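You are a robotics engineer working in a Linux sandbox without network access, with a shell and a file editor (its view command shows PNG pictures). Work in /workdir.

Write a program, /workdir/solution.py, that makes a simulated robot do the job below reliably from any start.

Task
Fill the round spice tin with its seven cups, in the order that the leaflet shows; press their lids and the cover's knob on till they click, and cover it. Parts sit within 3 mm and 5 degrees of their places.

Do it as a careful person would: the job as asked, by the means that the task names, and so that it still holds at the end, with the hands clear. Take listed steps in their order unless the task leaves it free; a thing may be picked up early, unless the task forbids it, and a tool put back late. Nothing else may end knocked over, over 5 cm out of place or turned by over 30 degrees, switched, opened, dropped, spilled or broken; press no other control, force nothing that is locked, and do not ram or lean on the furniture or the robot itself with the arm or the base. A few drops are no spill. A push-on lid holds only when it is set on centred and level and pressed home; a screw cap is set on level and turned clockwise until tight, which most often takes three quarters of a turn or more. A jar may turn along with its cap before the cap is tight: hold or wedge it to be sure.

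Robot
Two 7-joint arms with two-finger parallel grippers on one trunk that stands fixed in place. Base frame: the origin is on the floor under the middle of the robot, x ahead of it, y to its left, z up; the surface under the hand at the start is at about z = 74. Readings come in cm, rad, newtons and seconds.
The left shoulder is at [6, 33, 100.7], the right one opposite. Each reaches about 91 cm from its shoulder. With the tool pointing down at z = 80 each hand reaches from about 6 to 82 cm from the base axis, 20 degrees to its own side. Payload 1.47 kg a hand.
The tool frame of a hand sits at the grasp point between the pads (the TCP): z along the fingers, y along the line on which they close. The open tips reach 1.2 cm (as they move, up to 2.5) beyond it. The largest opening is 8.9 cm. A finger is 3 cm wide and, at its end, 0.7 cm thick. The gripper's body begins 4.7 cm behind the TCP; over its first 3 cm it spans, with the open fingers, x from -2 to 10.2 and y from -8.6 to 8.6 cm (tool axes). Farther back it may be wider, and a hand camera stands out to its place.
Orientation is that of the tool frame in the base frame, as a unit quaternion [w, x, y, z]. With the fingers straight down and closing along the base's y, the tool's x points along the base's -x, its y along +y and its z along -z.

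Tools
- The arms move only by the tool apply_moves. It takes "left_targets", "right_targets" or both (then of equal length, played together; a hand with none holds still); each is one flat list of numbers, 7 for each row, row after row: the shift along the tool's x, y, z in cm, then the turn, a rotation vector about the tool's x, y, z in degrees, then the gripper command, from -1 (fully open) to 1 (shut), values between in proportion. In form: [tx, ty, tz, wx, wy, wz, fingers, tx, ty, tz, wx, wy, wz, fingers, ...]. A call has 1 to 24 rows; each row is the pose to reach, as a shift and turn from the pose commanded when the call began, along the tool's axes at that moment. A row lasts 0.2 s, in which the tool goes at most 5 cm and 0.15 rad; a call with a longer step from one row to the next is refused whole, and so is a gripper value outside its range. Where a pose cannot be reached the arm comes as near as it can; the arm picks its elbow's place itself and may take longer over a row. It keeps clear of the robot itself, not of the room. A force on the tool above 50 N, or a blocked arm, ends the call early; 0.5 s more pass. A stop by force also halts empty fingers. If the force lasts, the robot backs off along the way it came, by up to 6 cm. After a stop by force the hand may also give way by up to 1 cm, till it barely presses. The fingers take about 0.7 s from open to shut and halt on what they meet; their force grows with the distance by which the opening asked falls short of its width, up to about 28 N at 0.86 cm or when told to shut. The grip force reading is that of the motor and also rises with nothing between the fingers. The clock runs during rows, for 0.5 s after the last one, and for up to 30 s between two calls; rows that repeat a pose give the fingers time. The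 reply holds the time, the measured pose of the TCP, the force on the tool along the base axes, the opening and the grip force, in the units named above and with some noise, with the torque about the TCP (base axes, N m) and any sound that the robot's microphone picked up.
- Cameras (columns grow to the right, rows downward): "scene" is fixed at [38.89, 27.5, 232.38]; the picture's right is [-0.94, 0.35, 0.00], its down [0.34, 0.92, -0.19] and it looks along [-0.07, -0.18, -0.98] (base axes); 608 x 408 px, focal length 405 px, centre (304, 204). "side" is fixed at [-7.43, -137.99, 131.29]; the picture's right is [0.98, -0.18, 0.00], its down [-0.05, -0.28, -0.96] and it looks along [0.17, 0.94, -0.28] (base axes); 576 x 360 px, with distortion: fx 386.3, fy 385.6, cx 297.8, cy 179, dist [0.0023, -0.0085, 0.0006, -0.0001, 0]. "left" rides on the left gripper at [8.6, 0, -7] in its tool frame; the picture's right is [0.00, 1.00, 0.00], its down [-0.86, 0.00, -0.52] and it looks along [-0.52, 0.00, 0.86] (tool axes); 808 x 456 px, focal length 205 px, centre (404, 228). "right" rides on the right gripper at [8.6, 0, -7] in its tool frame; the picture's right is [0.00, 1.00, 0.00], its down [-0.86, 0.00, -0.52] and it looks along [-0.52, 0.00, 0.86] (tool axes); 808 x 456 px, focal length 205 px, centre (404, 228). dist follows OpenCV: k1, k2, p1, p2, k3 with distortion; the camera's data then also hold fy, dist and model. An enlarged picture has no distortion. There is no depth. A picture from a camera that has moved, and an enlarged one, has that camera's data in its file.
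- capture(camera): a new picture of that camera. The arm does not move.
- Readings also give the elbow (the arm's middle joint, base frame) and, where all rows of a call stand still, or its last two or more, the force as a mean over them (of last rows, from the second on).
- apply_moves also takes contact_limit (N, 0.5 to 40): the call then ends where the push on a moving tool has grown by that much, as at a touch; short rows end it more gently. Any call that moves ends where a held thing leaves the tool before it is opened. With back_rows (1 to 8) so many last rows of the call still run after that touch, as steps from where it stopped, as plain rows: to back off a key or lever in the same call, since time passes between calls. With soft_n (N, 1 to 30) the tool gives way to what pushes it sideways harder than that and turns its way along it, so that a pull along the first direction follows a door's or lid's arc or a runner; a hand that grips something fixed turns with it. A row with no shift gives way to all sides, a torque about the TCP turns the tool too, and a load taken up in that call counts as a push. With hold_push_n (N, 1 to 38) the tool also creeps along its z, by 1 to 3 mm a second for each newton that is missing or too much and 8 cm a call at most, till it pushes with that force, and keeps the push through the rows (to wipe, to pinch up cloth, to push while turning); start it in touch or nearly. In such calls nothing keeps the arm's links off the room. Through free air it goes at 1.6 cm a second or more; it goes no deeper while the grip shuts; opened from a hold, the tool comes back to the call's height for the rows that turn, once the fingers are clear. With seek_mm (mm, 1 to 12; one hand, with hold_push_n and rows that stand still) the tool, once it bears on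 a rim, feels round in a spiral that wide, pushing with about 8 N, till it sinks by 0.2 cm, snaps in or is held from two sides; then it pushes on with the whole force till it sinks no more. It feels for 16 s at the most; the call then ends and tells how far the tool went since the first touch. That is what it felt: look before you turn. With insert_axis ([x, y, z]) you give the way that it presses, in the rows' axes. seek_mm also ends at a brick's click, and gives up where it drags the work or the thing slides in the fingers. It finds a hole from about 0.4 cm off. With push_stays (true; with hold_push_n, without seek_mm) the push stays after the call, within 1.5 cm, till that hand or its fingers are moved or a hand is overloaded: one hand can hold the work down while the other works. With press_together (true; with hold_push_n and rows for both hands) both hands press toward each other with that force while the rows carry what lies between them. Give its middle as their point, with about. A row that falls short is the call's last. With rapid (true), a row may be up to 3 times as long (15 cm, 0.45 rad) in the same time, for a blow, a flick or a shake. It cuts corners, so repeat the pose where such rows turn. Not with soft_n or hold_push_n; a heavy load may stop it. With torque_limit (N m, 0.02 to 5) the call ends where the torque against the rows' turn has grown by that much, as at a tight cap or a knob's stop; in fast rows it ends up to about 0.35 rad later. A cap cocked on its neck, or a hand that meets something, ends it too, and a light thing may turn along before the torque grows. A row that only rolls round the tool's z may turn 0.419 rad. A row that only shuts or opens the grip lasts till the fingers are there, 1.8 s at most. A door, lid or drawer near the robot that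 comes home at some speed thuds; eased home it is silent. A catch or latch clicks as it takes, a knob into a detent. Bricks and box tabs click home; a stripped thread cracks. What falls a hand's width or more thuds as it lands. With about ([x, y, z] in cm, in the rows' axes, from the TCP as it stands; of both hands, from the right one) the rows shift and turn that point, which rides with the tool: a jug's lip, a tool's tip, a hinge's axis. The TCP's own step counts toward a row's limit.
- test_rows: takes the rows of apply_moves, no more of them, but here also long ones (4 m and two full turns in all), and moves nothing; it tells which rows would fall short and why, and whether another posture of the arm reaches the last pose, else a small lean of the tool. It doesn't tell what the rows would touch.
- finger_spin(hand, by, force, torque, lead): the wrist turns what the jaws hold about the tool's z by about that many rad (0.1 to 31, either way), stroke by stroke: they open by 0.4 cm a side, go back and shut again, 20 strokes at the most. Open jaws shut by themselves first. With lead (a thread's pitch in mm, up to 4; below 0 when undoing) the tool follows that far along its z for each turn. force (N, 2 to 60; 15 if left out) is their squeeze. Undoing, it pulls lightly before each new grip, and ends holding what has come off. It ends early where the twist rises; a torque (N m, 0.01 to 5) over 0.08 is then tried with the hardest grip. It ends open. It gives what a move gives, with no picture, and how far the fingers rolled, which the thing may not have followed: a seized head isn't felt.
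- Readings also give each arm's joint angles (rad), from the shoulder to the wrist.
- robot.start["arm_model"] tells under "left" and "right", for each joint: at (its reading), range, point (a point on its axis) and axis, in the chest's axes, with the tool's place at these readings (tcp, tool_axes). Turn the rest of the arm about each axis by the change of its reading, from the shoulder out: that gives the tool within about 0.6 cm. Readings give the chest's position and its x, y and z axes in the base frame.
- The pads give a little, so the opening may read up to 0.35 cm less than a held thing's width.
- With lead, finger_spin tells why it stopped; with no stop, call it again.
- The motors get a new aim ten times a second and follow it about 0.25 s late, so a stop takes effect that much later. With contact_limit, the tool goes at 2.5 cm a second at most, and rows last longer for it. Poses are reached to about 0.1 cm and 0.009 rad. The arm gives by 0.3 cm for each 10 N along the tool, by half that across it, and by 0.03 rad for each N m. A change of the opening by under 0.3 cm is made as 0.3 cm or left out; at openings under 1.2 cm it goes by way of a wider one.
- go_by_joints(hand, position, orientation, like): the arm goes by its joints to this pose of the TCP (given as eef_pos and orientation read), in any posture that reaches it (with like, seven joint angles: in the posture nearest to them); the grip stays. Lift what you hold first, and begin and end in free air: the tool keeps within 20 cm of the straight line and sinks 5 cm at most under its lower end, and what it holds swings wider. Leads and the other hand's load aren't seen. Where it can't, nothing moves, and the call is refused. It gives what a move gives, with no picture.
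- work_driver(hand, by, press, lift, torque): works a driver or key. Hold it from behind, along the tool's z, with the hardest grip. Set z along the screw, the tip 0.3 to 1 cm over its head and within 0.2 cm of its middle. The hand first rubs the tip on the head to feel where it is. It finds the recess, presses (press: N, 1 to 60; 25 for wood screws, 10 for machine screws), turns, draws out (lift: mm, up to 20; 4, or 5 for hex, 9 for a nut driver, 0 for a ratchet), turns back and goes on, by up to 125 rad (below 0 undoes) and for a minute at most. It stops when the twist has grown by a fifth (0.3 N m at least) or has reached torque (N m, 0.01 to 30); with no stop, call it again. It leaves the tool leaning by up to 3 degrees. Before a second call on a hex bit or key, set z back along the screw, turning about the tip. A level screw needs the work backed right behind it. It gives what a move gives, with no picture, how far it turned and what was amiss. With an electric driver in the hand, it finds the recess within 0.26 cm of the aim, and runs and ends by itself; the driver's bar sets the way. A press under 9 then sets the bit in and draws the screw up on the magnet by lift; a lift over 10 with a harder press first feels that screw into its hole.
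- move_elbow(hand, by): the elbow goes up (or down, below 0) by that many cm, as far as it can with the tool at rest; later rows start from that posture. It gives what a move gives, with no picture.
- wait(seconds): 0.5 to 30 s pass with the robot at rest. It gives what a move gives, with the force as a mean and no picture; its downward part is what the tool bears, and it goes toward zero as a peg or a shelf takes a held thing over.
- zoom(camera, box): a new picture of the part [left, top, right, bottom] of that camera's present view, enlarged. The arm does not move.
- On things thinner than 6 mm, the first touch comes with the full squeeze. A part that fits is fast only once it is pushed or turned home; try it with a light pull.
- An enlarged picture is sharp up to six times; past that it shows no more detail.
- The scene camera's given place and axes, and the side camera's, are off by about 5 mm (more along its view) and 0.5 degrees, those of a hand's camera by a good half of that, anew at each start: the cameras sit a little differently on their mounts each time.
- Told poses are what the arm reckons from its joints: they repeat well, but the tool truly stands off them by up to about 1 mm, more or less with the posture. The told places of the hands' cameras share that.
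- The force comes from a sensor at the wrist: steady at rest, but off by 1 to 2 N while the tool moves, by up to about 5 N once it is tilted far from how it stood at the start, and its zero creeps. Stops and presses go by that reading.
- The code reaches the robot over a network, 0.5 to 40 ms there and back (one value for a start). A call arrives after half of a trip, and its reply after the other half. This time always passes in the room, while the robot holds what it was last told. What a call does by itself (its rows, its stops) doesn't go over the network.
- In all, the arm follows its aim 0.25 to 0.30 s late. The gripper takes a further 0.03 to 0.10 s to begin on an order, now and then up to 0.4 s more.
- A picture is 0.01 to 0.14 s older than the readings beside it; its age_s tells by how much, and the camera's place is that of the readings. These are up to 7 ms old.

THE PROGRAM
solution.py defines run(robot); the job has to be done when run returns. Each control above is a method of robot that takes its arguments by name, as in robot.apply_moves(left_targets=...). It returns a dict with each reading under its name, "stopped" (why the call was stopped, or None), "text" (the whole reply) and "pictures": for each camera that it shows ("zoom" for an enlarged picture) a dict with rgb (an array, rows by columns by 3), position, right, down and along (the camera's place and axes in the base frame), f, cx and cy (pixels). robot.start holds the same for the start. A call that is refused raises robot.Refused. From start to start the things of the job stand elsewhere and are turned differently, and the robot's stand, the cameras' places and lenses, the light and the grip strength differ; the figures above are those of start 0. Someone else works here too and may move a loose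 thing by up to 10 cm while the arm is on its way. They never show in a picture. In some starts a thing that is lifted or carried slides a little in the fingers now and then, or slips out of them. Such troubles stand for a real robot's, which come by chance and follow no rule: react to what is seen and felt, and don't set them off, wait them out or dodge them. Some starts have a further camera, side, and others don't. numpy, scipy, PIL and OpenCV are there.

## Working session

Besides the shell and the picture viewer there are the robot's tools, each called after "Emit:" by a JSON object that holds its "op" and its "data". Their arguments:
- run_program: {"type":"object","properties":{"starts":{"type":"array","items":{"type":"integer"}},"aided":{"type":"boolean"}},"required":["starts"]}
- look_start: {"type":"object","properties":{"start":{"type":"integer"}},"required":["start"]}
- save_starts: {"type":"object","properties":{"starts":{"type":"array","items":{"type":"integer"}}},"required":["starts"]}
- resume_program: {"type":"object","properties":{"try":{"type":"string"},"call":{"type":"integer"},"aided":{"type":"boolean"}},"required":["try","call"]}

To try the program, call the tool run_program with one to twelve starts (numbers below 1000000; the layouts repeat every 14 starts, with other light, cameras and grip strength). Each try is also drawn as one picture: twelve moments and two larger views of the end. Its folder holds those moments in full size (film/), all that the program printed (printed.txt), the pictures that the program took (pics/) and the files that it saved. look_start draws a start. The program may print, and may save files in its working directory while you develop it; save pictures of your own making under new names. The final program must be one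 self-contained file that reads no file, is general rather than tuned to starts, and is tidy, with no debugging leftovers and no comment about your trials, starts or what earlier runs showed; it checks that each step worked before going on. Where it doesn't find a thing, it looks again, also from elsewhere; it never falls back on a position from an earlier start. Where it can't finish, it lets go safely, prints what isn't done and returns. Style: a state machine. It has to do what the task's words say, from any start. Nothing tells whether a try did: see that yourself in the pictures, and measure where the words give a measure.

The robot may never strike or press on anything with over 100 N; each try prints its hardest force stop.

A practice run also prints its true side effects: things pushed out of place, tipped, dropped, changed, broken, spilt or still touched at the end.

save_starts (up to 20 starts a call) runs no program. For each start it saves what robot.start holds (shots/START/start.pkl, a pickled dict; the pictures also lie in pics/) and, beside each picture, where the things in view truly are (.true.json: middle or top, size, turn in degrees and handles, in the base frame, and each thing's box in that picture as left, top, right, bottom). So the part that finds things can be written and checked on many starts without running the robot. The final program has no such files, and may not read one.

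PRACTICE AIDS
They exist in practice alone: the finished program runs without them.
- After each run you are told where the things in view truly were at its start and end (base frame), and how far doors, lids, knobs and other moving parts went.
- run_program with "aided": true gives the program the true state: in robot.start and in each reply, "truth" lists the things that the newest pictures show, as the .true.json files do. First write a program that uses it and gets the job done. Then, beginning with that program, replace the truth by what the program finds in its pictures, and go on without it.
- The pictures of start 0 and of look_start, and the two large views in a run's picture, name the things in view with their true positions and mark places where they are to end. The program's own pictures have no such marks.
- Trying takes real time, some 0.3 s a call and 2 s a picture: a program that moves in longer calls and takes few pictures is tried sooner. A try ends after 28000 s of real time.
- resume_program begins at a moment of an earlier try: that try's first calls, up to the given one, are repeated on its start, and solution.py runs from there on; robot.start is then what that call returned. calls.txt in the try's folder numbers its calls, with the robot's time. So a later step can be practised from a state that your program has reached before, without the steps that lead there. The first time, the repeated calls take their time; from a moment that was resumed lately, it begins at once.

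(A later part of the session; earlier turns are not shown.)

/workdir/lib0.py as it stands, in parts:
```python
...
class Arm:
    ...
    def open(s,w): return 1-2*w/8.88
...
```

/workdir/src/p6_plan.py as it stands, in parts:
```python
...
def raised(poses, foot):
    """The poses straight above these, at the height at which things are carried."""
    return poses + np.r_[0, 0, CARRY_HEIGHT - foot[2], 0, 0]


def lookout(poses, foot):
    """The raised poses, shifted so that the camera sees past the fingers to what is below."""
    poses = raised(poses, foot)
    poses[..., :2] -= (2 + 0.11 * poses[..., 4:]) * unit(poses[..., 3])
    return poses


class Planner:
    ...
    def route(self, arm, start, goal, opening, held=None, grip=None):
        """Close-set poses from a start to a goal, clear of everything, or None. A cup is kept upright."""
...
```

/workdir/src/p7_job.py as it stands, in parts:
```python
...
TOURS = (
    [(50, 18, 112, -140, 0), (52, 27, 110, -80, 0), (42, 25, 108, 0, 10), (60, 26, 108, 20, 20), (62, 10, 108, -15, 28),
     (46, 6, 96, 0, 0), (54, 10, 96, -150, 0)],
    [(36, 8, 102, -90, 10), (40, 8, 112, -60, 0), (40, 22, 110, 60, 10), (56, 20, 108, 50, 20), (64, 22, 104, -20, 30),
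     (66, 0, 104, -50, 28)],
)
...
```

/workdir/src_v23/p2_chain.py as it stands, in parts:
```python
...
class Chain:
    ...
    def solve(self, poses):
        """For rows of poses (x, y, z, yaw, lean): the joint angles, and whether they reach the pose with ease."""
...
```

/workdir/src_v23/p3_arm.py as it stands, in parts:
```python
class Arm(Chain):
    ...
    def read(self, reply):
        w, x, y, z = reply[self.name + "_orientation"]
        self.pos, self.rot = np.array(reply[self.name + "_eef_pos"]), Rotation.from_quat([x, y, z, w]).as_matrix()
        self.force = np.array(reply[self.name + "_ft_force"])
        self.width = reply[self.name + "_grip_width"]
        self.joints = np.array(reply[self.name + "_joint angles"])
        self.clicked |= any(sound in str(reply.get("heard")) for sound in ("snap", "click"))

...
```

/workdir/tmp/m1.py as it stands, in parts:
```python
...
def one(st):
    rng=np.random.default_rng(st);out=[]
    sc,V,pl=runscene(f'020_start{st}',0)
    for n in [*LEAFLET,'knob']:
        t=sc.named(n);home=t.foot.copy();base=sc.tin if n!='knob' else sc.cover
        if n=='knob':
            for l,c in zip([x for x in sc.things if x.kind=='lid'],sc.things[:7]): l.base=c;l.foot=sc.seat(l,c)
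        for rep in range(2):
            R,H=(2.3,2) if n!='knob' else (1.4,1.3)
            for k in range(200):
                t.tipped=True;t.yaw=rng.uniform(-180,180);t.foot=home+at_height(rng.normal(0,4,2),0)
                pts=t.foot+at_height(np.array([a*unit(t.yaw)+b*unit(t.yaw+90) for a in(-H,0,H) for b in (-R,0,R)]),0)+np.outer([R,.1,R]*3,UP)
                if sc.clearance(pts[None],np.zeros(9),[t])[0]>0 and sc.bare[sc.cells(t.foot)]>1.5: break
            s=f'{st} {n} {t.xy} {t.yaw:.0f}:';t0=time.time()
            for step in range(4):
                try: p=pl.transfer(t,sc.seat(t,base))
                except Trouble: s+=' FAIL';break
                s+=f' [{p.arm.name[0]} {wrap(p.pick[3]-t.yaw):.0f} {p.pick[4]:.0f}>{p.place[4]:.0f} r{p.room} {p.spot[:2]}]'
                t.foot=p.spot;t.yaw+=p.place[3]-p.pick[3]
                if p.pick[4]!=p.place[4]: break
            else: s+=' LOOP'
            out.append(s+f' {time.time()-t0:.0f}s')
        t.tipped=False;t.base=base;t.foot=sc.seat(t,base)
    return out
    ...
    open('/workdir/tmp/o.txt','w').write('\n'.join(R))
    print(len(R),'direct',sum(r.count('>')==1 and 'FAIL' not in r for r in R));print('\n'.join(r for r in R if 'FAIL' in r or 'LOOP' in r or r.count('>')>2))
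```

```bash
cd /workdir && grep -h "go_by" runs/020*/log.txt | sed 's/.*q \[//; s/\].*//' | awk '{print $4}' | sort -n | uniq -c | tail -4; python3 - <<'E'
s=open('/workdir/tmp/m1.py').read()
s=s.replace("                t.foot=p.spot;","""                a=p.arm;st0=a.rest_pose if a.side>0 else np.array(TOURS[1][-1])*[1,-1,1,-1,1]
                r0=pl.route(a,st0,raised(p.pick,t.foot),8.8);r1=pl.route(a,raised(p.pick,t.foot),lookout(p.place,p.spot),4.6,t,None)
                t.foot=p.spot;r2=pl.route(a,lookout(p.place,p.spot),a.rest_pose if a.side<0 else TOURS[0][0],5.2)
                q=[9 if r is None else a.solve(r)[0][:,3].max() for r in (r0,r1,r2)]
                s+=f' q{np.array(q)}'+' ROUTE'*int(max(q)>2.7)
                t.foot=p.spot;""").replace("'LOOP' in r","'LOOP' in r or 'ROUTE' in r").replace("if 'FAIL' in r or","if").replace("print(len(R),","print(len(R),'fail',sum('FAIL' in r for r in R),")
open('/workdir/tmp/m1.py','w').write(s)
E
time OMP_NUM_THREADS=1 OPENBLAS_NUM_THREADS=1 timeout 570 python3 tmp/m1.py
```

```text
     22 2.6
     11 2.7
      2 2.8
      1 2.9
192 fail 12 direct 132
200 mustard [51.08  9.57] -47: [l 0 32>32 r0.6 [ 35. -10.]] q[2.63 2.53 2.53] [r 0 -32>48 r2.0 [40. 10.]] q[2.6  2.61 2.77] ROUTE 4s
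200 chilli [ 71.36 -10.97] 1: [r 0 0>0 r2.0 [40.  0.]] q[1.45 2.22 2.48] [r 0 -25>48 r2.0 [40. 10.]] q[1.6  2.55 2.77] ROUTE 5s
200 chilli [66.92 -0.37] 22: [r 90 0>0 r2.0 [40.  0.]] q[1.45 2.22 2.48] [l 0 -25>55 r2.0 [40. 10.]] q[2.44 3.04 3.04] ROUTE 6s
200 cumin [73.64 -2.64] 95: [r 0 18>18 r2.0 [40.  0.]] q[1.45 2.52 2.62] [r 0 -32>48 r2.0 [40. 10.]] q[1.49 2.55 2.77] ROUTE 5s
200 cardamom [49.57 -0.88] -20: [l 0 -25>55 r2.0 [40. 10.]] q[2.44 3.04 3.04] ROUTE 2s
200 knob [ 46.36 -11.88] 6: [r 0 -32>55 r2.0 [42.5 -7.5]] q[1.58 2.83 2.96] ROUTE 2s
200 knob [46.54 -6.3 ] -6: [r 0 -32>55 r2.0 [45. -5.]] q[1.52 2.73 2.9 ] ROUTE 2s
201 urad [ 35.37 -11.65] -124: [r 0 -25>55 r2.0 [ 67.5 -10. ]] q[2.84 2.84 2.65] ROUTE 1s
201 chilli [ 78.08 -20.86] -64: [r 0 18>18 r2.0 [37.5 -7.5]] q[1.49 2.75 2.76] ROUTE [r 0 -32>55 r2.0 [42.5 -7.5]] q[1.84 2.72 2.91] ROUTE 5s
201 cardamom [61.99 -2.46] -117: [r 0 -25>55 r2.0 [42.5 -7.5]] q[1.81 2.78 2.91] ROUTE 2s
201 masoor [37.87  2.04] -13: [l 0 -32>55 r2.0 [40. 10.]] q[2.44 3.04 3.04] ROUTE 2s
201 masoor [34.84 -3.04] 44: [r 0 -32>55 r2.0 [42.5 -7.5]] q[1.74 2.74 2.91] ROUTE 2s
201 knob [76.52  6.92] -92: [l -90 -12>-12 r2.0 [45. -5.]] q[2.44 1.6  1.78] [r 0 -32>55 r2.0 [45. -5.]] q[1.48 2.73 2.9 ] ROUTE 6s
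202 turmeric [68.74 13.89] -55: [l 0 0>0 r2.0 [45. -5.]] q[2.44 1.94 1.94] [r 0 -32>55 r2.0 [45. -5.]] q[1.91 2.75 2.9 ] ROUTE 4s
202 urad [57.54  0.96] -5: [r 90 0>0 r2.0 [45. -5.]] q[1.49 2.19 2.48] [r 0 -32>55 r2.0 [45. -5.]] q[2.01 2.76 2.9 ] ROUTE 5s
202 chilli [67.48  6.19] -169: [r 0 -18>55 r2.0 [52.5 -2.5]] q[1.78 2.82 2.81] ROUTE 2s
202 cumin [48.32  9.83] -91: [r 0 -18>55 r2.0 [45. -5.]] q[1.83 2.75 2.9 ] ROUTE 1s
202 masoor [47.68  5.21] 48: [r 0 -25>55 r2.0 [50.  0.]] q[1.45 2.51 2.73] ROUTE 2s
203 cumin [47.88 -1.52] 174: [r 0 -25>55 r2.0 [ 45. -10.]] q[2.29 2.7  2.9 ] ROUTE 2s
203 cumin [ 45.23 -13.13] 109: [r 0 -32>55 r2.0 [ 45. -10.]] q[2.16 2.7  2.9 ] ROUTE 2s
203 cardamom [ 34.44 -12.62] 25: [r 0 -32>55 r2.0 [ 40. -10.]] q[2.03 3.04 3.04] ROUTE 2s
203 cardamom [35.98 -5.21] -101: [r 0 -25>55 r2.0 [ 50. -10.]] q[2.63 2.77 2.87] ROUTE 2s
203 masoor [ 58.99 -20.07] 40: [r 0 -32>55 r2.0 [ 65.  -22.5]] q[1.45 2.34 2.73] ROUTE 1s
203 masoor [ 57.81 -17.68] 153: [r -0 -25>55 r2.0 [ 45. -10.]] q[2.23 2.81 2.95] ROUTE 2s
203 knob [ 90.41 -20.76] -85: [r 90 40>40 r2.0 [40. 10.]] q[1.78 2.47 2.69] [l 0 0>0 r2.0 [32.5 10. ]] q[2.52 2.65 2.65] [l 0 -32>55 r2.0 [ 40. -10.]] q[2.45 2.56 2.51] 9s
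204 mustard [46.2  -7.98] 95: [r 0 -25>48 r2.0 [55.  -7.5]] q[1.91 2.58 2.78] ROUTE 2s
204 urad [44.1  -0.01] -105: [r 0 -25>48 r2.0 [55.  -7.5]] q[2.32 2.58 2.78] ROUTE 2s
204 urad [42.41 -1.24] 29: [r 0 -12>-12 r2.0 [32.5  0. ]] q[1.86 2.13 2.46] [r 0 -32>48 r2.0 [55.  -7.5]] q[1.7  2.58 2.78] ROUTE 4s
204 chilli [ 60.13 -13.61] -72: [r 0 -32>48 r2.0 [ 60. -15.]] q[1.63 2.58 9.  ] ROUTE 2s
204 cumin [ 42.15 -15.53] -28: [r 0 -32>48 r2.0 [ 57.5 -15. ]] q[2.   2.56 2.77] ROUTE 2s
204 cumin [ 52.49 -17.86] 40: [r 0 -32>48 r2.0 [ 57.5 -15. ]] q[1.46 2.56 2.77] ROUTE 2s
204 cardamom [ 65.71 -26.5 ] 93: [r 0 -32>48 r2.0 [ 57.5 -15. ]] q[1.49 2.56 2.77] ROUTE 2s
204 masoor [ 26.12 -13.17] 159: [r -0 -32>55 r2.0 [ 50. -10.]] q[2.94 2.94 2.87] ROUTE 2s
204 masoor [ 31.04 -23.58] 33: [r 0 -32>40 r2.0 [ 55. -10.]] q[2.36 2.59 2.73] ROUTE 2s
205 turmeric [41.4 16.1] -111: [l 0 -32>55 r2.0 [45. 10.]] q[2.44 2.81 2.81] ROUTE 2s
205 mustard [48.66  0.44] -13: [l 0 -18>55 r2.0 [40. 10.]] q[2.44 3.04 3.04] ROUTE 1s
205 mustard [45.53  3.43] 168: [r 0 -32>48 r2.0 [40. 10.]] q[2.23 2.55 2.76] ROUTE 2s
205 urad [41.77 -1.12] 158: [r 0 -25>48 r2.0 [40. 10.]] q[2.33 2.55 2.76] ROUTE 2s
205 chilli [59.89 -4.66] 52: [r 0 32>32 r2.0 [45.  -7.5]] q[2.04 2.71 2.79] ROUTE [r 0 -32>55 r2.0 [45.  -7.5]] q[1.53 2.77 2.92] ROUTE 5s
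205 cumin [ 26.02 -10.25] 91: [r 0 -32>55 r2.0 [ 45. -10.]] q[2.34 2.81 2.95] ROUTE 2s
205 cardamom [ 65.74 -24.02] -167: [r 90 25>25 r2.0 [42.5 -7.5]] q[1.76 2.7  2.76] ROUTE [r 0 -25>55 r2.0 [42.5 -7.5]] q[2.02 2.86 2.96] ROUTE 6s
205 masoor [ 62.21 -17.16] 52: [r 0 -25>55 r2.0 [45. 10.]] q[1.45 2.5  9.  ] ROUTE 2s
205 masoor [ 59.79 -15.43] 172: [r 0 -18>55 r2.0 [ 45. -10.]] q[2.11 2.81 2.95] ROUTE 2s
205 knob [54.36  0.71] 143: [r -0 25>25 r0.6 [42.5 -5. ]] q[1.49 2.66 2.73] ROUTE [r 0 -32>55 r2.0 [42.5 -7.5]] q[1.58 2.83 2.96] ROUTE 5s
206 urad [ 41.52 -15.44] 45: [r 0 -25>55 r2.0 [ 40. -10.]] q[2.   3.04 3.04] ROUTE 2s
206 masoor [ 78.9  -14.63] 6: [r 0 12>12 r2.0 [ 40. -10.]] q[1.45 2.64 2.67] [r 0 -32>55 r2.0 [ 40. -10.]] q[1.81 3.04 3.04] ROUTE 4s
206 masoor [81.02 -9.01] 5: [r 0 18>18 r2.0 [40. -5.]] q[1.45 2.63 2.68] [r 0 -32>55 r2.0 [ 40. -10.]] q[1.67 3.04 3.04] ROUTE 4s
206 knob [59.37  6.01] 98: [r 0 6>6 r2.0 [45.  -2.5]] q[1.45 2.27 2.5 ] [r 0 -32>55 r2.0 [45. -5.]] q[1.47 2.73 2.9 ] ROUTE 5s
207 turmeric [ 70.33 -23.24] 27: [r 0 0>0 r2.0 [ 35.  -12.5]] q[1.45 2.63 2.64] [r 0 -32>48 r2.0 [ 42.5 -10. ]] q[2.01 2.64 2.8 ] ROUTE 5s
207 mustard [45.86  6.67] 123: [r 0 -25>55 r2.0 [47.5 -7.5]] q[1.63 2.71 2.89] ROUTE 1s
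207 urad [30.9  9.4] 37: [l 0 -32>48 r2.0 [ 42.5 -10. ]] q[2.45 2.67 2.78] ROUTE 2s
207 urad [31.91 -1.68] -58: [l 0 -18>55 r2.0 [40. 10.]] q[2.45 3.04 3.04] ROUTE 2s
207 chilli [65.09 -9.4 ] -136: [r 0 -25>55 r2.0 [47.5 -7.5]] q[1.87 2.73 2.89] ROUTE 2s
207 cumin [39.09 -1.83] 43: [r 0 -25>55 r2.0 [42.5 -7.5]] q[1.7  2.83 2.96] ROUTE 2s
207 cumin [38.83 -3.59] 81: [r 0 -32>55 r2.0 [42.5 -7.5]] q[1.77 2.83 2.96] ROUTE 2s
207 cardamom [ 58.37 -10.43] 66: [r 0 0>0 r2.0 [ 37.5 -10. ]] q[1.73 2.51 2.57] [r 0 -32>55 r2.0 [42.5 -7.5]] q[1.86 2.83 2.96] ROUTE 5s
207 masoor [ 59.67 -28.54] -99: [r 0 25>25 r2.0 [ 37.5 -10. ]] q[1.85 2.67 2.73] ROUTE [r 0 -32>48 r2.0 [ 57.5 -15. ]] q[2.11 2.56 2.77] ROUTE 4s
207 knob [ 78.04 -12.84] 96: [l -90 55>55 r2.0 [ 50. -10.]] q[2.47 2.15 2.44] [r 0 -32>55 r2.0 [ 45. -10.]] q[1.78 2.81 2.95] ROUTE 6s
208 turmeric [ 41.72 -19.77] 164: [r 0 -18>55 r2.0 [ 75.  -12.5]] q[2.72 2.72 2.54] ROUTE 1s
208 turmeric [ 45.35 -16.53] 17: [r 0 -32>48 r2.0 [ 40. -10.]] q[1.69 2.99 2.99] ROUTE 2s
208 urad [ 51.18 -18.02] 161: [r 0 -18>55 r2.0 [ 45. -10.]] q[2.4  2.7  2.89] ROUTE 2s
208 chilli [73.93 -4.48] -149: [r 0 -18>55 r2.0 [42.5 -7.5]] q[1.78 2.83 2.96] ROUTE 2s
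208 chilli [75.91 -9.05] 169: [r 0 -25>55 r2.0 [ 45. -10.]] q[1.78 2.7  2.89] ROUTE 2s
208 cumin [64.39 -6.7 ] 172: [r -0 -18>55 r2.0 [ 50. -10.]] q[1.75 2.69 2.87] ROUTE 2s
208 cardamom [ 72.54 -17.85] 80: [r 0 0>0 r2.0 [42.5 -7.5]] q[1.45 2.32 2.5 ] [r 0 -32>55 r2.0 [42.5 -7.5]] q[1.59 2.83 2.96] ROUTE 4s
208 cardamom [ 83.16 -21.05] -129: [r -180 25>25 r2.0 [45.  -7.5]] q[1.45 2.63 2.71] ROUTE [r 0 -25>55 r2.0 [ 50. -10.]] q[2.49 2.73 2.87] ROUTE 5s
208 masoor [ 58.78 -19.36] 156: [r 0 -25>55 r2.0 [ 45. -10.]] q[2.24 2.7  2.89] ROUTE 2s
208 knob [ 41.49 -24.22] -174: [r 0 -12>-12 r2.0 [ 40. -10.]] q[2.77 2.77 2.47] ROUTE [r 0 -32>55 r2.0 [ 40. -10.]] q[1.78 2.74 2.92] ROUTE 4s
208 knob [ 53.54 -25.01] 19: [r 0 -32>48 r2.0 [40. 10.]] q[1.48 2.59 2.79] ROUTE 2s
209 turmeric [ 81.02 -19.11] -77: [r 90 18>18 r2.0 [30.  0.]] q[1.45 2.74 2.76] ROUTE [r 0 -25>48 r2.0 [ 47.5 -10. ]] q[2.16 2.68 2.82] ROUTE 5s
209 mustard [32.94  7.37] 93: [l -0 -25>55 r2.0 [ 47.5 -10. ]] q[2.71 2.71 2.49] ROUTE 1s
209 mustard [31.28  9.64] -55: [l 0 -32>55 r2.0 [40. 10.]] q[2.45 3.04 3.04] ROUTE 1s
209 masoor [41.21 23.56] 131: [l 0 -25>55 r2.0 [ 50. -10.]] q[2.79 2.79 2.45] ROUTE 1s
209 knob [51.73 -6.95] 127: [r 0 -32>48 r2.0 [52.5 -5. ]] q[1.98 2.56 2.77] ROUTE 2s
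209 knob [59.6  -7.67] 83: [r 0 -32>55 r2.0 [45. -5.]] q[1.45 2.73 2.9 ] ROUTE 2s
210 urad [ 40.54 -15.47] -163: [l 0 6>6 r2.0 [37.5  0. ]] q[2.45 2.41 2.41] [r 0 -32>55 r2.0 [ 45. -10.]] q[2.12 2.72 2.85] ROUTE 4s
210 urad [ 51.41 -17.7 ] 174: [r 0 -25>55 r2.0 [ 45. -10.]] q[2.54 2.77 2.85] ROUTE 2s
210 chilli [ 79.16 -26.42] -102: [r 90 6>6 r2.0 [37.5  0. ]] q[1.45 2.41 2.53] [r 0 -32>55 r2.0 [ 45. -10.]] q[2.1  2.71 2.85] ROUTE 5s
210 cumin [49.33 -5.24] 163: [r 0 -32>55 r2.0 [ 45. -10.]] q[2.35 2.58 2.85] ROUTE 1s
210 cumin [46.28  3.19] -125: [r 0 -25>55 r2.0 [ 45. -10.]] q[2.26 2.73 2.85] ROUTE 2s
210 cardamom [ 40.65 -14.07] -74: [r 0 -32>48 r2.0 [45.  5.]] q[2.42 2.59 2.77] ROUTE 2s
210 cardamom [ 29.63 -10.24] 112: [r 0 -32>48 r2.0 [45.  5.]] q[2.43 2.56 2.77] ROUTE 2s
210 masoor [ 58.17 -27.61] 69: [r 0 -32>55 r2.0 [45.  5.]] q[1.58 2.47 9.  ] ROUTE 2s
211 turmeric [ 44.95 -10.92] -19: [r 0 -18>55 r2.0 [50. -5.]] q[1.98 2.7  2.87] ROUTE 2s
211 turmeric [46.62 -5.64] 48: [r 0 -32>48 r2.0 [42.5 -7.5]] q[1.46 2.6  2.82] ROUTE 2s
211 urad [ 37.91 -12.44] 177: [r 0 -18>55 r2.0 [52.5 -7.5]] q[2.73 2.73 2.85] ROUTE 1s
211 urad [ 35.1  -16.58] -98: [r 0 -32>55 r2.0 [40. 10.]] q[2.81 2.81 2.67] ROUTE 1s
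211 chilli [ 79.14 -17.31] 26: [r 0 32>32 r2.0 [40.  5.]] q[1.51 2.56 2.7 ] ROUTE [l 0 -32>55 r2.0 [42.5 -7.5]] q[2.44 2.54 9.  ] ROUTE 4s
211 cumin [ 43.35 -24.08] -132: [r 0 -25>55 r2.0 [ 75.  -27.5]] q[2.72 2.72 2.61] ROUTE 1s
211 cumin [ 43.39 -27.09] 177: [r 0 -18>55 r2.0 [ 75.  -27.5]] q[2.81 2.82 2.61] ROUTE 1s
211 cardamom [ 57.72 -31.32] -101: [r 0 18>18 r2.0 [40. -5.]] q[1.89 2.63 2.68] [r 0 -32>55 r2.0 [42.5 -7.5]] q[1.67 2.83 2.96] ROUTE 4s
211 masoor [ 87.33 -40.01] -32: [r 0 32>32 r2.0 [40.  5.]] q[1.57 2.8  2.7 ] ROUTE [l 0 -32>55 r2.0 [42.5 -7.5]] q[2.44 2.54 9.  ] ROUTE 4s
real	4m57.325s
user	8m59.904s
sys	0m0.339s
```

```bash
cd /workdir && ls && wc -l src/*.py && cat src/p1_head.py
```

```text
data
exp.py
kinlib.py
lib0.py
lib1.py
pics
runs
shots
solution.py
src
src_v16
src_v19
src_v23
start0
tmp
vis0.py
  138 src/p1_head.py
   94 src/p2_chain.py
   90 src/p3_arm.py
  203 src/p4_view.py
  277 src/p5_scene.py
  192 src/p6_plan.py
  328 src/p7_job.py
 1322 total
"""Fill the spice tin as its leaflet shows, press the lids and the knob home, and cover the tin.

Lengths are in cm, forces in N, and angles in degrees unless they are joint angles.
"""
from collections import namedtuple
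from dataclasses import dataclass
from itertools import product

import cv2
import numpy as np
from scipy.ndimage import gaussian_filter1d
from scipy.optimize import least_squares
from scipy.spatial.transform import Rotation

TABLE = 74.0
WORK_AREA = np.array([[22.0, -60.0], [102.0, 78.0]])
MOUNT_SPREAD = np.array([0.3, 0.3, 0.3, 0.006, 0.006, 0.006, 0.01])    # a camera's shift, turn and change of scale
UP = np.array([0.0, 0.0, 1.0])
FULLY_OPEN = 8.88

# The tint of each spice: brightness, red over green and blue over green, as logarithms against the table's.
SPICES = {
    "turmeric": (0.1, 0.43, -1.44),
    "mustard": (-0.6, 0.19, 0.08),
    "urad": (0.7, 0.14, -0.07),
    "chilli": (-0.25, 1.27, -0.12),
    "cumin": (-0.1, 0.38, -0.37),
    "cardamom": (0.05, -0.12, -0.56),
    "masoor": (0.15, 0.77, -0.54),
}
TINTS = {"table": (-0.1, 0.0, 0.0), "white": (0.8, 0.11, 0.02), "black": (-0.4, 0.1, 0.06), **SPICES}

# The circle by which each kind of thing is found: its radius, its height over the thing's foot,
# and whether the picture grows brighter (1), darker (-1) or either (0) on crossing it outward.
Ring = namedtuple("Ring", "radius height contrast")
RINGS = {
    "cup": Ring(2.27, 3.92, 0),
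    "lid": Ring(1.9, 0.95, 1),
    "knob": Ring(1.4, 2.6, 0),
    "cover": Ring(9.92, 1.13, -1),
    "tin": Ring(9.65, 6.55, -1),
}
# The circles that make up each kind's outline from close by.
OUTLINES = {
    "cup": [Ring(2.2, 4.0, 0)],
    "lid": [Ring(2.01, 1.02, 1), Ring(2.51, 1.02, -1)],
    "knob": [Ring(1.4, 2.35, 1), Ring(1.12, 2.7, 0), Ring(1.4, 1.3, 1), Ring(1.03, 0, 1)],
    "cover": [RINGS["cover"]],
    "tin": [RINGS["tin"]],
}
WELL = Ring(2.5, 2.1, 0)
WELL_PITCH = 6.18

# The leaflet: turmeric goes in the middle, then the others go round it clockwise from the back left.
# Each has the bearing of its well from the middle of the tin.
LEAFLET = {"turmeric": None, "mustard": 30, "urad": -30, "chilli": -90, "cumin": -150, "cardamom": 150, "masoor": 90}

# Each kind as upright cylinders (radius, top).
BODIES = {
    "cup": [(2.3, 4.0)],
    "lid": [(2.55, 0.95), (0.65, 2.0)],
    "knob": [(1.4, 2.7)],
    "cover": [(10.1, 1.35), (0.4, 2.3)],
    "tin": [(9.65, 2.1)],
    "tipped cup": [(3.05, 4.6)],
    "tipped knob": [(2.25, 2.8)],
}
# The kinds that can tip over, as cylinders (radius, from, to) along their axis, from the middle of the widest.
PROFILES = {"cup": [(2.3, -2.0, 2.0)], "knob": [(1.4, -0.6, 0.75), (1.03, -1.9, 0.0)]}

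# How each kind is held: its width there, the room added for the open fingers, the height that no corner of a
# finger may pass, and the lowest and highest that the finger tips may be at its axis. Heights are over its foot.
Hold = namedtuple("Hold", "width room floor low high")
HOLDS = {
    "cup": Hold(4.6, 1.1, 1.5, 2.5, 2.6),
    "lid": Hold(1.3, 1.4, 1.05, 1.05, 1.3),
    "knob": Hold(2.8, 1.4, 0.4, 0.9, 1.3),
    "cover": Hold(2.8, 1.4, 1.75, 2.0, 2.6),
    "tipped cup": Hold(4.6, 2.0, 0.4, 1.5, 1.7),
    "tipped knob": Hold(2.8, 2.0, 0.3, 0.7, 0.9),
    "top": Hold(0.0, 0.0, 0.0, 0.0, 0.1),
}

# How each kind goes on what takes it: the heights of its foot, over the other's, where it begins to enter
# and where it comes to rest, the play between them, and how much farther it goes as it clicks.
Fit = namedtuple("Fit", "entry rest play click")
FITS = {
    "cup": Fit(2.1, 0.4, 0.2, 0.0),
    "lid": Fit(4.0, 3.45, 0.1, 0.15),
    "knob": Fit(2.35, 1.4, 0.1, 0.1),
    "cover": Fit(6.55, 5.6, 0.15, 0.0),
}
CARRY_HEIGHT = TABLE + 9.5
LEAST_ROOM = 0.6
HARDEST_PRESS = 40.0

# The parts of a hand camera's picture that are used: clear of the fingers, all before the gripper's body,
# and round what the fingers hold.
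FAR_BOX, WIDE_BOX, CLOSE_BOX = [167, 0, 641, 268], [107, 0, 701, 335], [244, 155, 564, 335]


class Trouble(Exception):
    """A step did not go as it should."""


def unit(angle):
    """Level unit vectors (x, y) for directions in degrees."""
    angle = np.radians(angle)
    return np.stack([np.cos(angle), np.sin(angle)], -1)


def bearing(vector):
    return np.degrees(np.arctan2(vector[..., 1], vector[..., 0]))


def wrap(angle, period=360.0):
    return (angle + period / 2) % period - period / 2


def length(vector):
    return np.linalg.norm(vector, axis=-1)


def at_height(xy, z):
    xy = np.asarray(xy, float)[..., :2]
    return np.concatenate([xy, np.broadcast_to(z, xy.shape[:-1])[..., None]], -1)


def attitude(yaw, lean):
    """Tool axes: the camera stands out toward yaw, and the fingers lean that way from straight down."""
    yaw, lean = np.broadcast_arrays(np.radians(yaw), np.radians(lean))
    cy, sy, cl, sl = np.cos(yaw), np.sin(yaw), np.cos(lean), np.sin(lean)
    rows = [[cy * cl, sy, cy * sl], [sy * cl, -cy, sy * sl], [sl, 0 * sl, -cl]]
    return np.moveaxis(np.array(rows), (0, 1), (-2, -1))


def yaw_and_lean(rot):
    return bearing(rot[:2, 1]) + 90, bearing(np.array([-rot[2, 2], rot[2, 0]]))
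```

```bash
cd /workdir && ls src && cat src/p2*.py src/p3*.py
```

```text
p1_head.py
p2_chain.py
p3_arm.py
p4_view.py
p5_scene.py
p6_plan.py
p7_job.py


# ---------------------------------------------------------------------------------------------
# The arms

class Chain:
    """The kinematics of one arm. Its postures keep the elbow turned in, away from what is beside the robot."""

    def __init__(self, start, side):
        model = start["arm_model"][side]
        origin, chest = np.array(start["chest position"]), np.array(start["chest axes"])
        self.side = 1 if side == "left" else -1
        self.rest = np.array(model["at"])
        self.limits = np.array(model["range"]) + [0.12, -0.12]
        self.points = origin + np.array(model["point"]) @ chest
        self.axes = np.array(model["axis"]) @ chest
        self.axes /= length(self.axes)[:, None]
        self.tcp = origin + np.array(model["tcp"]) @ chest
        self.tool = (np.array(model["tool_axes"]) @ chest).T
        self.shoulder = self.points[1]

    def heading(self, point):
        return bearing(np.asarray(point)[..., :2] - self.shoulder[:2])

    def reach(self, point):
        return length(np.asarray(point)[..., :2] - self.shoulder[:2])

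    def forward(self, joints):
        """For rows of joint angles: the TCP, the tool's axes, and each joint's point and axis."""
        count = len(joints)
        rot, shift = np.tile(np.eye(3), (count, 1, 1)), np.zeros((count, 3))
        points, axes = np.zeros((2, count, 7, 3))
        for i in range(7):
            points[:, i], axes[:, i] = rot @ self.points[i] + shift, rot @ self.axes[i]
            turn = Rotation.from_rotvec(axes[:, i] * (joints[:, [i]] - self.rest[i])).as_matrix()
            rot = turn @ rot
            shift = np.einsum("nij,nj->ni", turn, shift - points[:, i]) + points[:, i]
        return rot @ self.tcp + shift, rot @ self.tool, points, axes

    def solve(self, poses):
        """For rows of poses (x, y, z, yaw, lean): the joint angles, and whether they reach the pose with ease."""
        poses = np.atleast_2d(poses)
        pos, rot = poses[:, :3], attitude(poses[:, 3], poses[:, 4])
        heading = self.heading(pos)
        joints = np.tile([-1.5, -0.55, 1.6, 1.6, 0.5, 1.0, 0.0], (len(poses), 1))
        joints[:, 0] -= self.side * np.radians(heading)
        joints[:, 6] += self.side * np.radians(wrap(poses[:, 3] - heading))
        jac = np.zeros((len(poses), 14, 7))
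        for _ in range(24):
            tcp, tool, points, axes = self.forward(joints)
            miss = np.c_[(pos - tcp) / 50, Rotation.from_matrix(rot @ tool.transpose(0, 2, 1)).as_rotvec()]
            jac[:, :6] = np.concatenate([np.cross(axes, tcp[:, None] - points) / 50, axes], 2).transpose(0, 2, 1)
            swivel = 0.02 * (0.45 * self.side - axes[:, 3, 2])
            jac[:, 6, :3] = 0.02 * np.cross(axes[:, :3], axes[:, [3]])[..., 2]
            excess = np.clip(joints, *(self.limits + [0.15, -0.15]).T) - joints
            weight = 0.03 * (excess != 0) + [0, 0, 0, 0, 0.004, 0, 0]
            excess[:, 4] = -joints[:, 4]
            jac[:, 7:] = weight[:, None] * np.eye(7)
            gradient = np.einsum("nij,ni->nj", jac, np.c_[miss, swivel, weight * excess])
            step = np.linalg.solve(jac.transpose(0, 2, 1) @ jac + 1e-4 * np.eye(7), gradient[..., None])[..., 0]
            joints += step / np.maximum(1, length(step) / 0.4)[:, None]
            flipped = joints[:, 5] < 0
            joints[flipped, 4:] = joints[flipped, 4:] * [1, -1, 1] + [np.pi, 0, np.pi]
            joints[:, 4], joints[:, 6] = wrap(joints[:, 4], 2 * np.pi), wrap(joints[:, 6], 2 * np.pi)
        within = ((joints > self.limits[:, 0]) & (joints < self.limits[:, 1])).all(1)
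        return joints, within & (length(miss) < 0.004) & (joints[:, 3] > 0.4) & (joints[:, 5] > 0.08)

    def sweep(self, poses):
        """Close-set poses through the given ones, swinging round the shoulder; the wrist rolls within its range."""
        poses = np.array(poses, float)
        heading = self.heading(poses)
        polar = np.c_[heading, self.reach(poses), poses[:, 2], wrap(poses[:, 3] - heading), poses[:, 4]]
        legs = [polar[:1]]
        for a, b in zip(polar, polar[1:]):
            count = int(length((b - a) / [2.5, 2.5, 2.5, 10, 5])) + 1
            legs.append(np.linspace(a, b, count + 1)[1:])
        heading, reach, z, roll, lean = np.vstack(legs).T
        return np.c_[self.shoulder[:2] + reach[:, None] * unit(heading), z, heading + roll, lean]

    def stages(self, poses, joints):
        """The poses to stop at so that moves by the joints keep the tool on the path and level."""
        course = np.c_[poses[:, :3], attitude(poses[:, 3], poses[:, 4])[:, 2]]
        stops = [0]
        while stops[-1] < len(poses) - 1:
            first = stops[-1]
            for last in range(len(poses) - 1, first, -1):
                tcp, tool, _, _ = self.forward(np.linspace(joints[first], joints[last], 9))
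                fine = np.linspace(first, last, 60)
                path = np.column_stack([np.interp(fine, np.arange(len(poses)), values) for values in course.T])
                stray, tilt = length(tcp[:, None] - path[:, :3]), length(tool[:, None, 2] - path[:, 3:])
                if np.maximum(stray / 1.5, tilt / 0.06).min(1).max() < 1:
                    break
            stops.append(last)
        return stops[1:]


class Arm(Chain):
    """One arm with its gripper and camera. A pose is (x, y, z, yaw, lean)."""

    def __init__(self, robot, side):
        super().__init__(robot.start, side)
        self.robot, self.name = robot, side
        self.mount_error, self.table_tint = np.zeros_like(MOUNT_SPREAD), None
        self.clicked, self.hindrance = False, None
        self.rest_pose = np.array([28, 33 * self.side, 106, 0, 0])
        self.read(robot.start)
        self.opening = self.width
        self.aim, self.aim_rot = self.pos, self.rot
        self.yaw, self.lean = yaw_and_lean(self.rot)

    @property
    def pose(self):
        return np.r_[self.aim, self.yaw, self.lean]

    @property
    def resting(self):
        return length(self.pose - self.rest_pose) < 1

    def read(self, reply):
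        w, x, y, z = reply[self.name + "_orientation"]
        self.pos, self.rot = np.array(reply[self.name + "_eef_pos"]), Rotation.from_quat([x, y, z, w]).as_matrix()
        self.force = np.array(reply[self.name + "_ft_force"])
        self.width = reply[self.name + "_grip_width"]
        self.joints = np.array(reply[self.name + "_joint angles"])
        self.clicked |= any(sound in str(reply.get("heard")) for sound in ("snap", "click"))

    def settle(self, reply):
        """Take in a reply. After a stop the robot's aim is the pose that it got to."""
        self.read(reply)
        if reply["stopped"] or "out of reach" in reply["text"]:
            self.aim, self.aim_rot = self.pos, self.rot
            self.hindrance = f"the {self.name} arm was " + (reply["stopped"] or "out of reach").split(";")[0]
            return False
        return True

    def go(self, pose):
        """Go to a pose by the joints."""
        pos, (yaw, lean) = np.array(pose[:3], float), pose[3:]
        x, y, z, w = Rotation.from_matrix(attitude(yaw, lean)).as_quat()
        reply = self.robot.go_by_joints(hand=self.name, position=pos.tolist(), orientation=[w, x, y, z],
                                        like=self.solve(pose)[0][0].tolist())
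        self.aim, self.aim_rot, self.yaw, self.lean = pos, attitude(yaw, lean), yaw, lean
        if not self.settle(reply):
            self.yaw, self.lean = yaw_and_lean(self.rot)
            raise Trouble(self.hindrance)

    def follow(self, poses):
        """Travel through free air along close-set poses."""
        joints, _ = self.solve(poses)
        joints[0] = self.joints
        for stop in self.stages(poses, joints):
            self.go(poses[stop])

    def move(self, pos=None, opening=None, step=2.0, rest=0, **options):
        """Move in a straight line with the attitude kept. Returns whether the move ran to its end."""
        pos = self.aim if pos is None else np.array(pos, float)
        self.opening = self.opening if opening is None else opening
        fingers = np.clip(1 - 2 * self.opening / FULLY_OPEN, -1, 1)
        for goal in np.linspace(self.aim, pos, int(length(pos - self.aim) / step / 23) + 2)[1:]:
            rot = attitude(self.yaw, self.lean)
            turn = Rotation.from_matrix(self.aim_rot.T @ rot).as_rotvec(degrees=True)
            count = int(min(24 - rest, max(length(goal - self.aim) / step, length(turn) / 6) + 1))
            shares = np.minimum(1, np.arange(1, count + rest + 1) / count)
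            rows = np.c_[np.outer(shares, np.r_[(goal - self.aim) @ self.aim_rot, turn]), np.full(len(shares), fingers)]
            reply = self.robot.apply_moves(**{self.name + "_targets": rows.ravel().tolist()}, **options)
            self.aim, self.aim_rot = goal, rot
            if not self.settle(reply):
                return False
        return True

    def nudge(self, pos):
        """Make a small, careful move, reckoned from where the tool is measured to be."""
        self.aim = self.pos
        self.move(pos, step=0.2, contact_limit=4)

    def lower(self, z, step):
        """Go straight down to a height, or until the tool touches something twice at one height."""
        while True:
            before = self.pos[2]
            if self.move(at_height(self.aim, z), step=step, contact_limit=3) or self.pos[2] > before - 0.1:
                return

    def look(self, box):
        return View(self.robot.zoom(camera=self.name, box=box)["pictures"]["zoom"], self)
```

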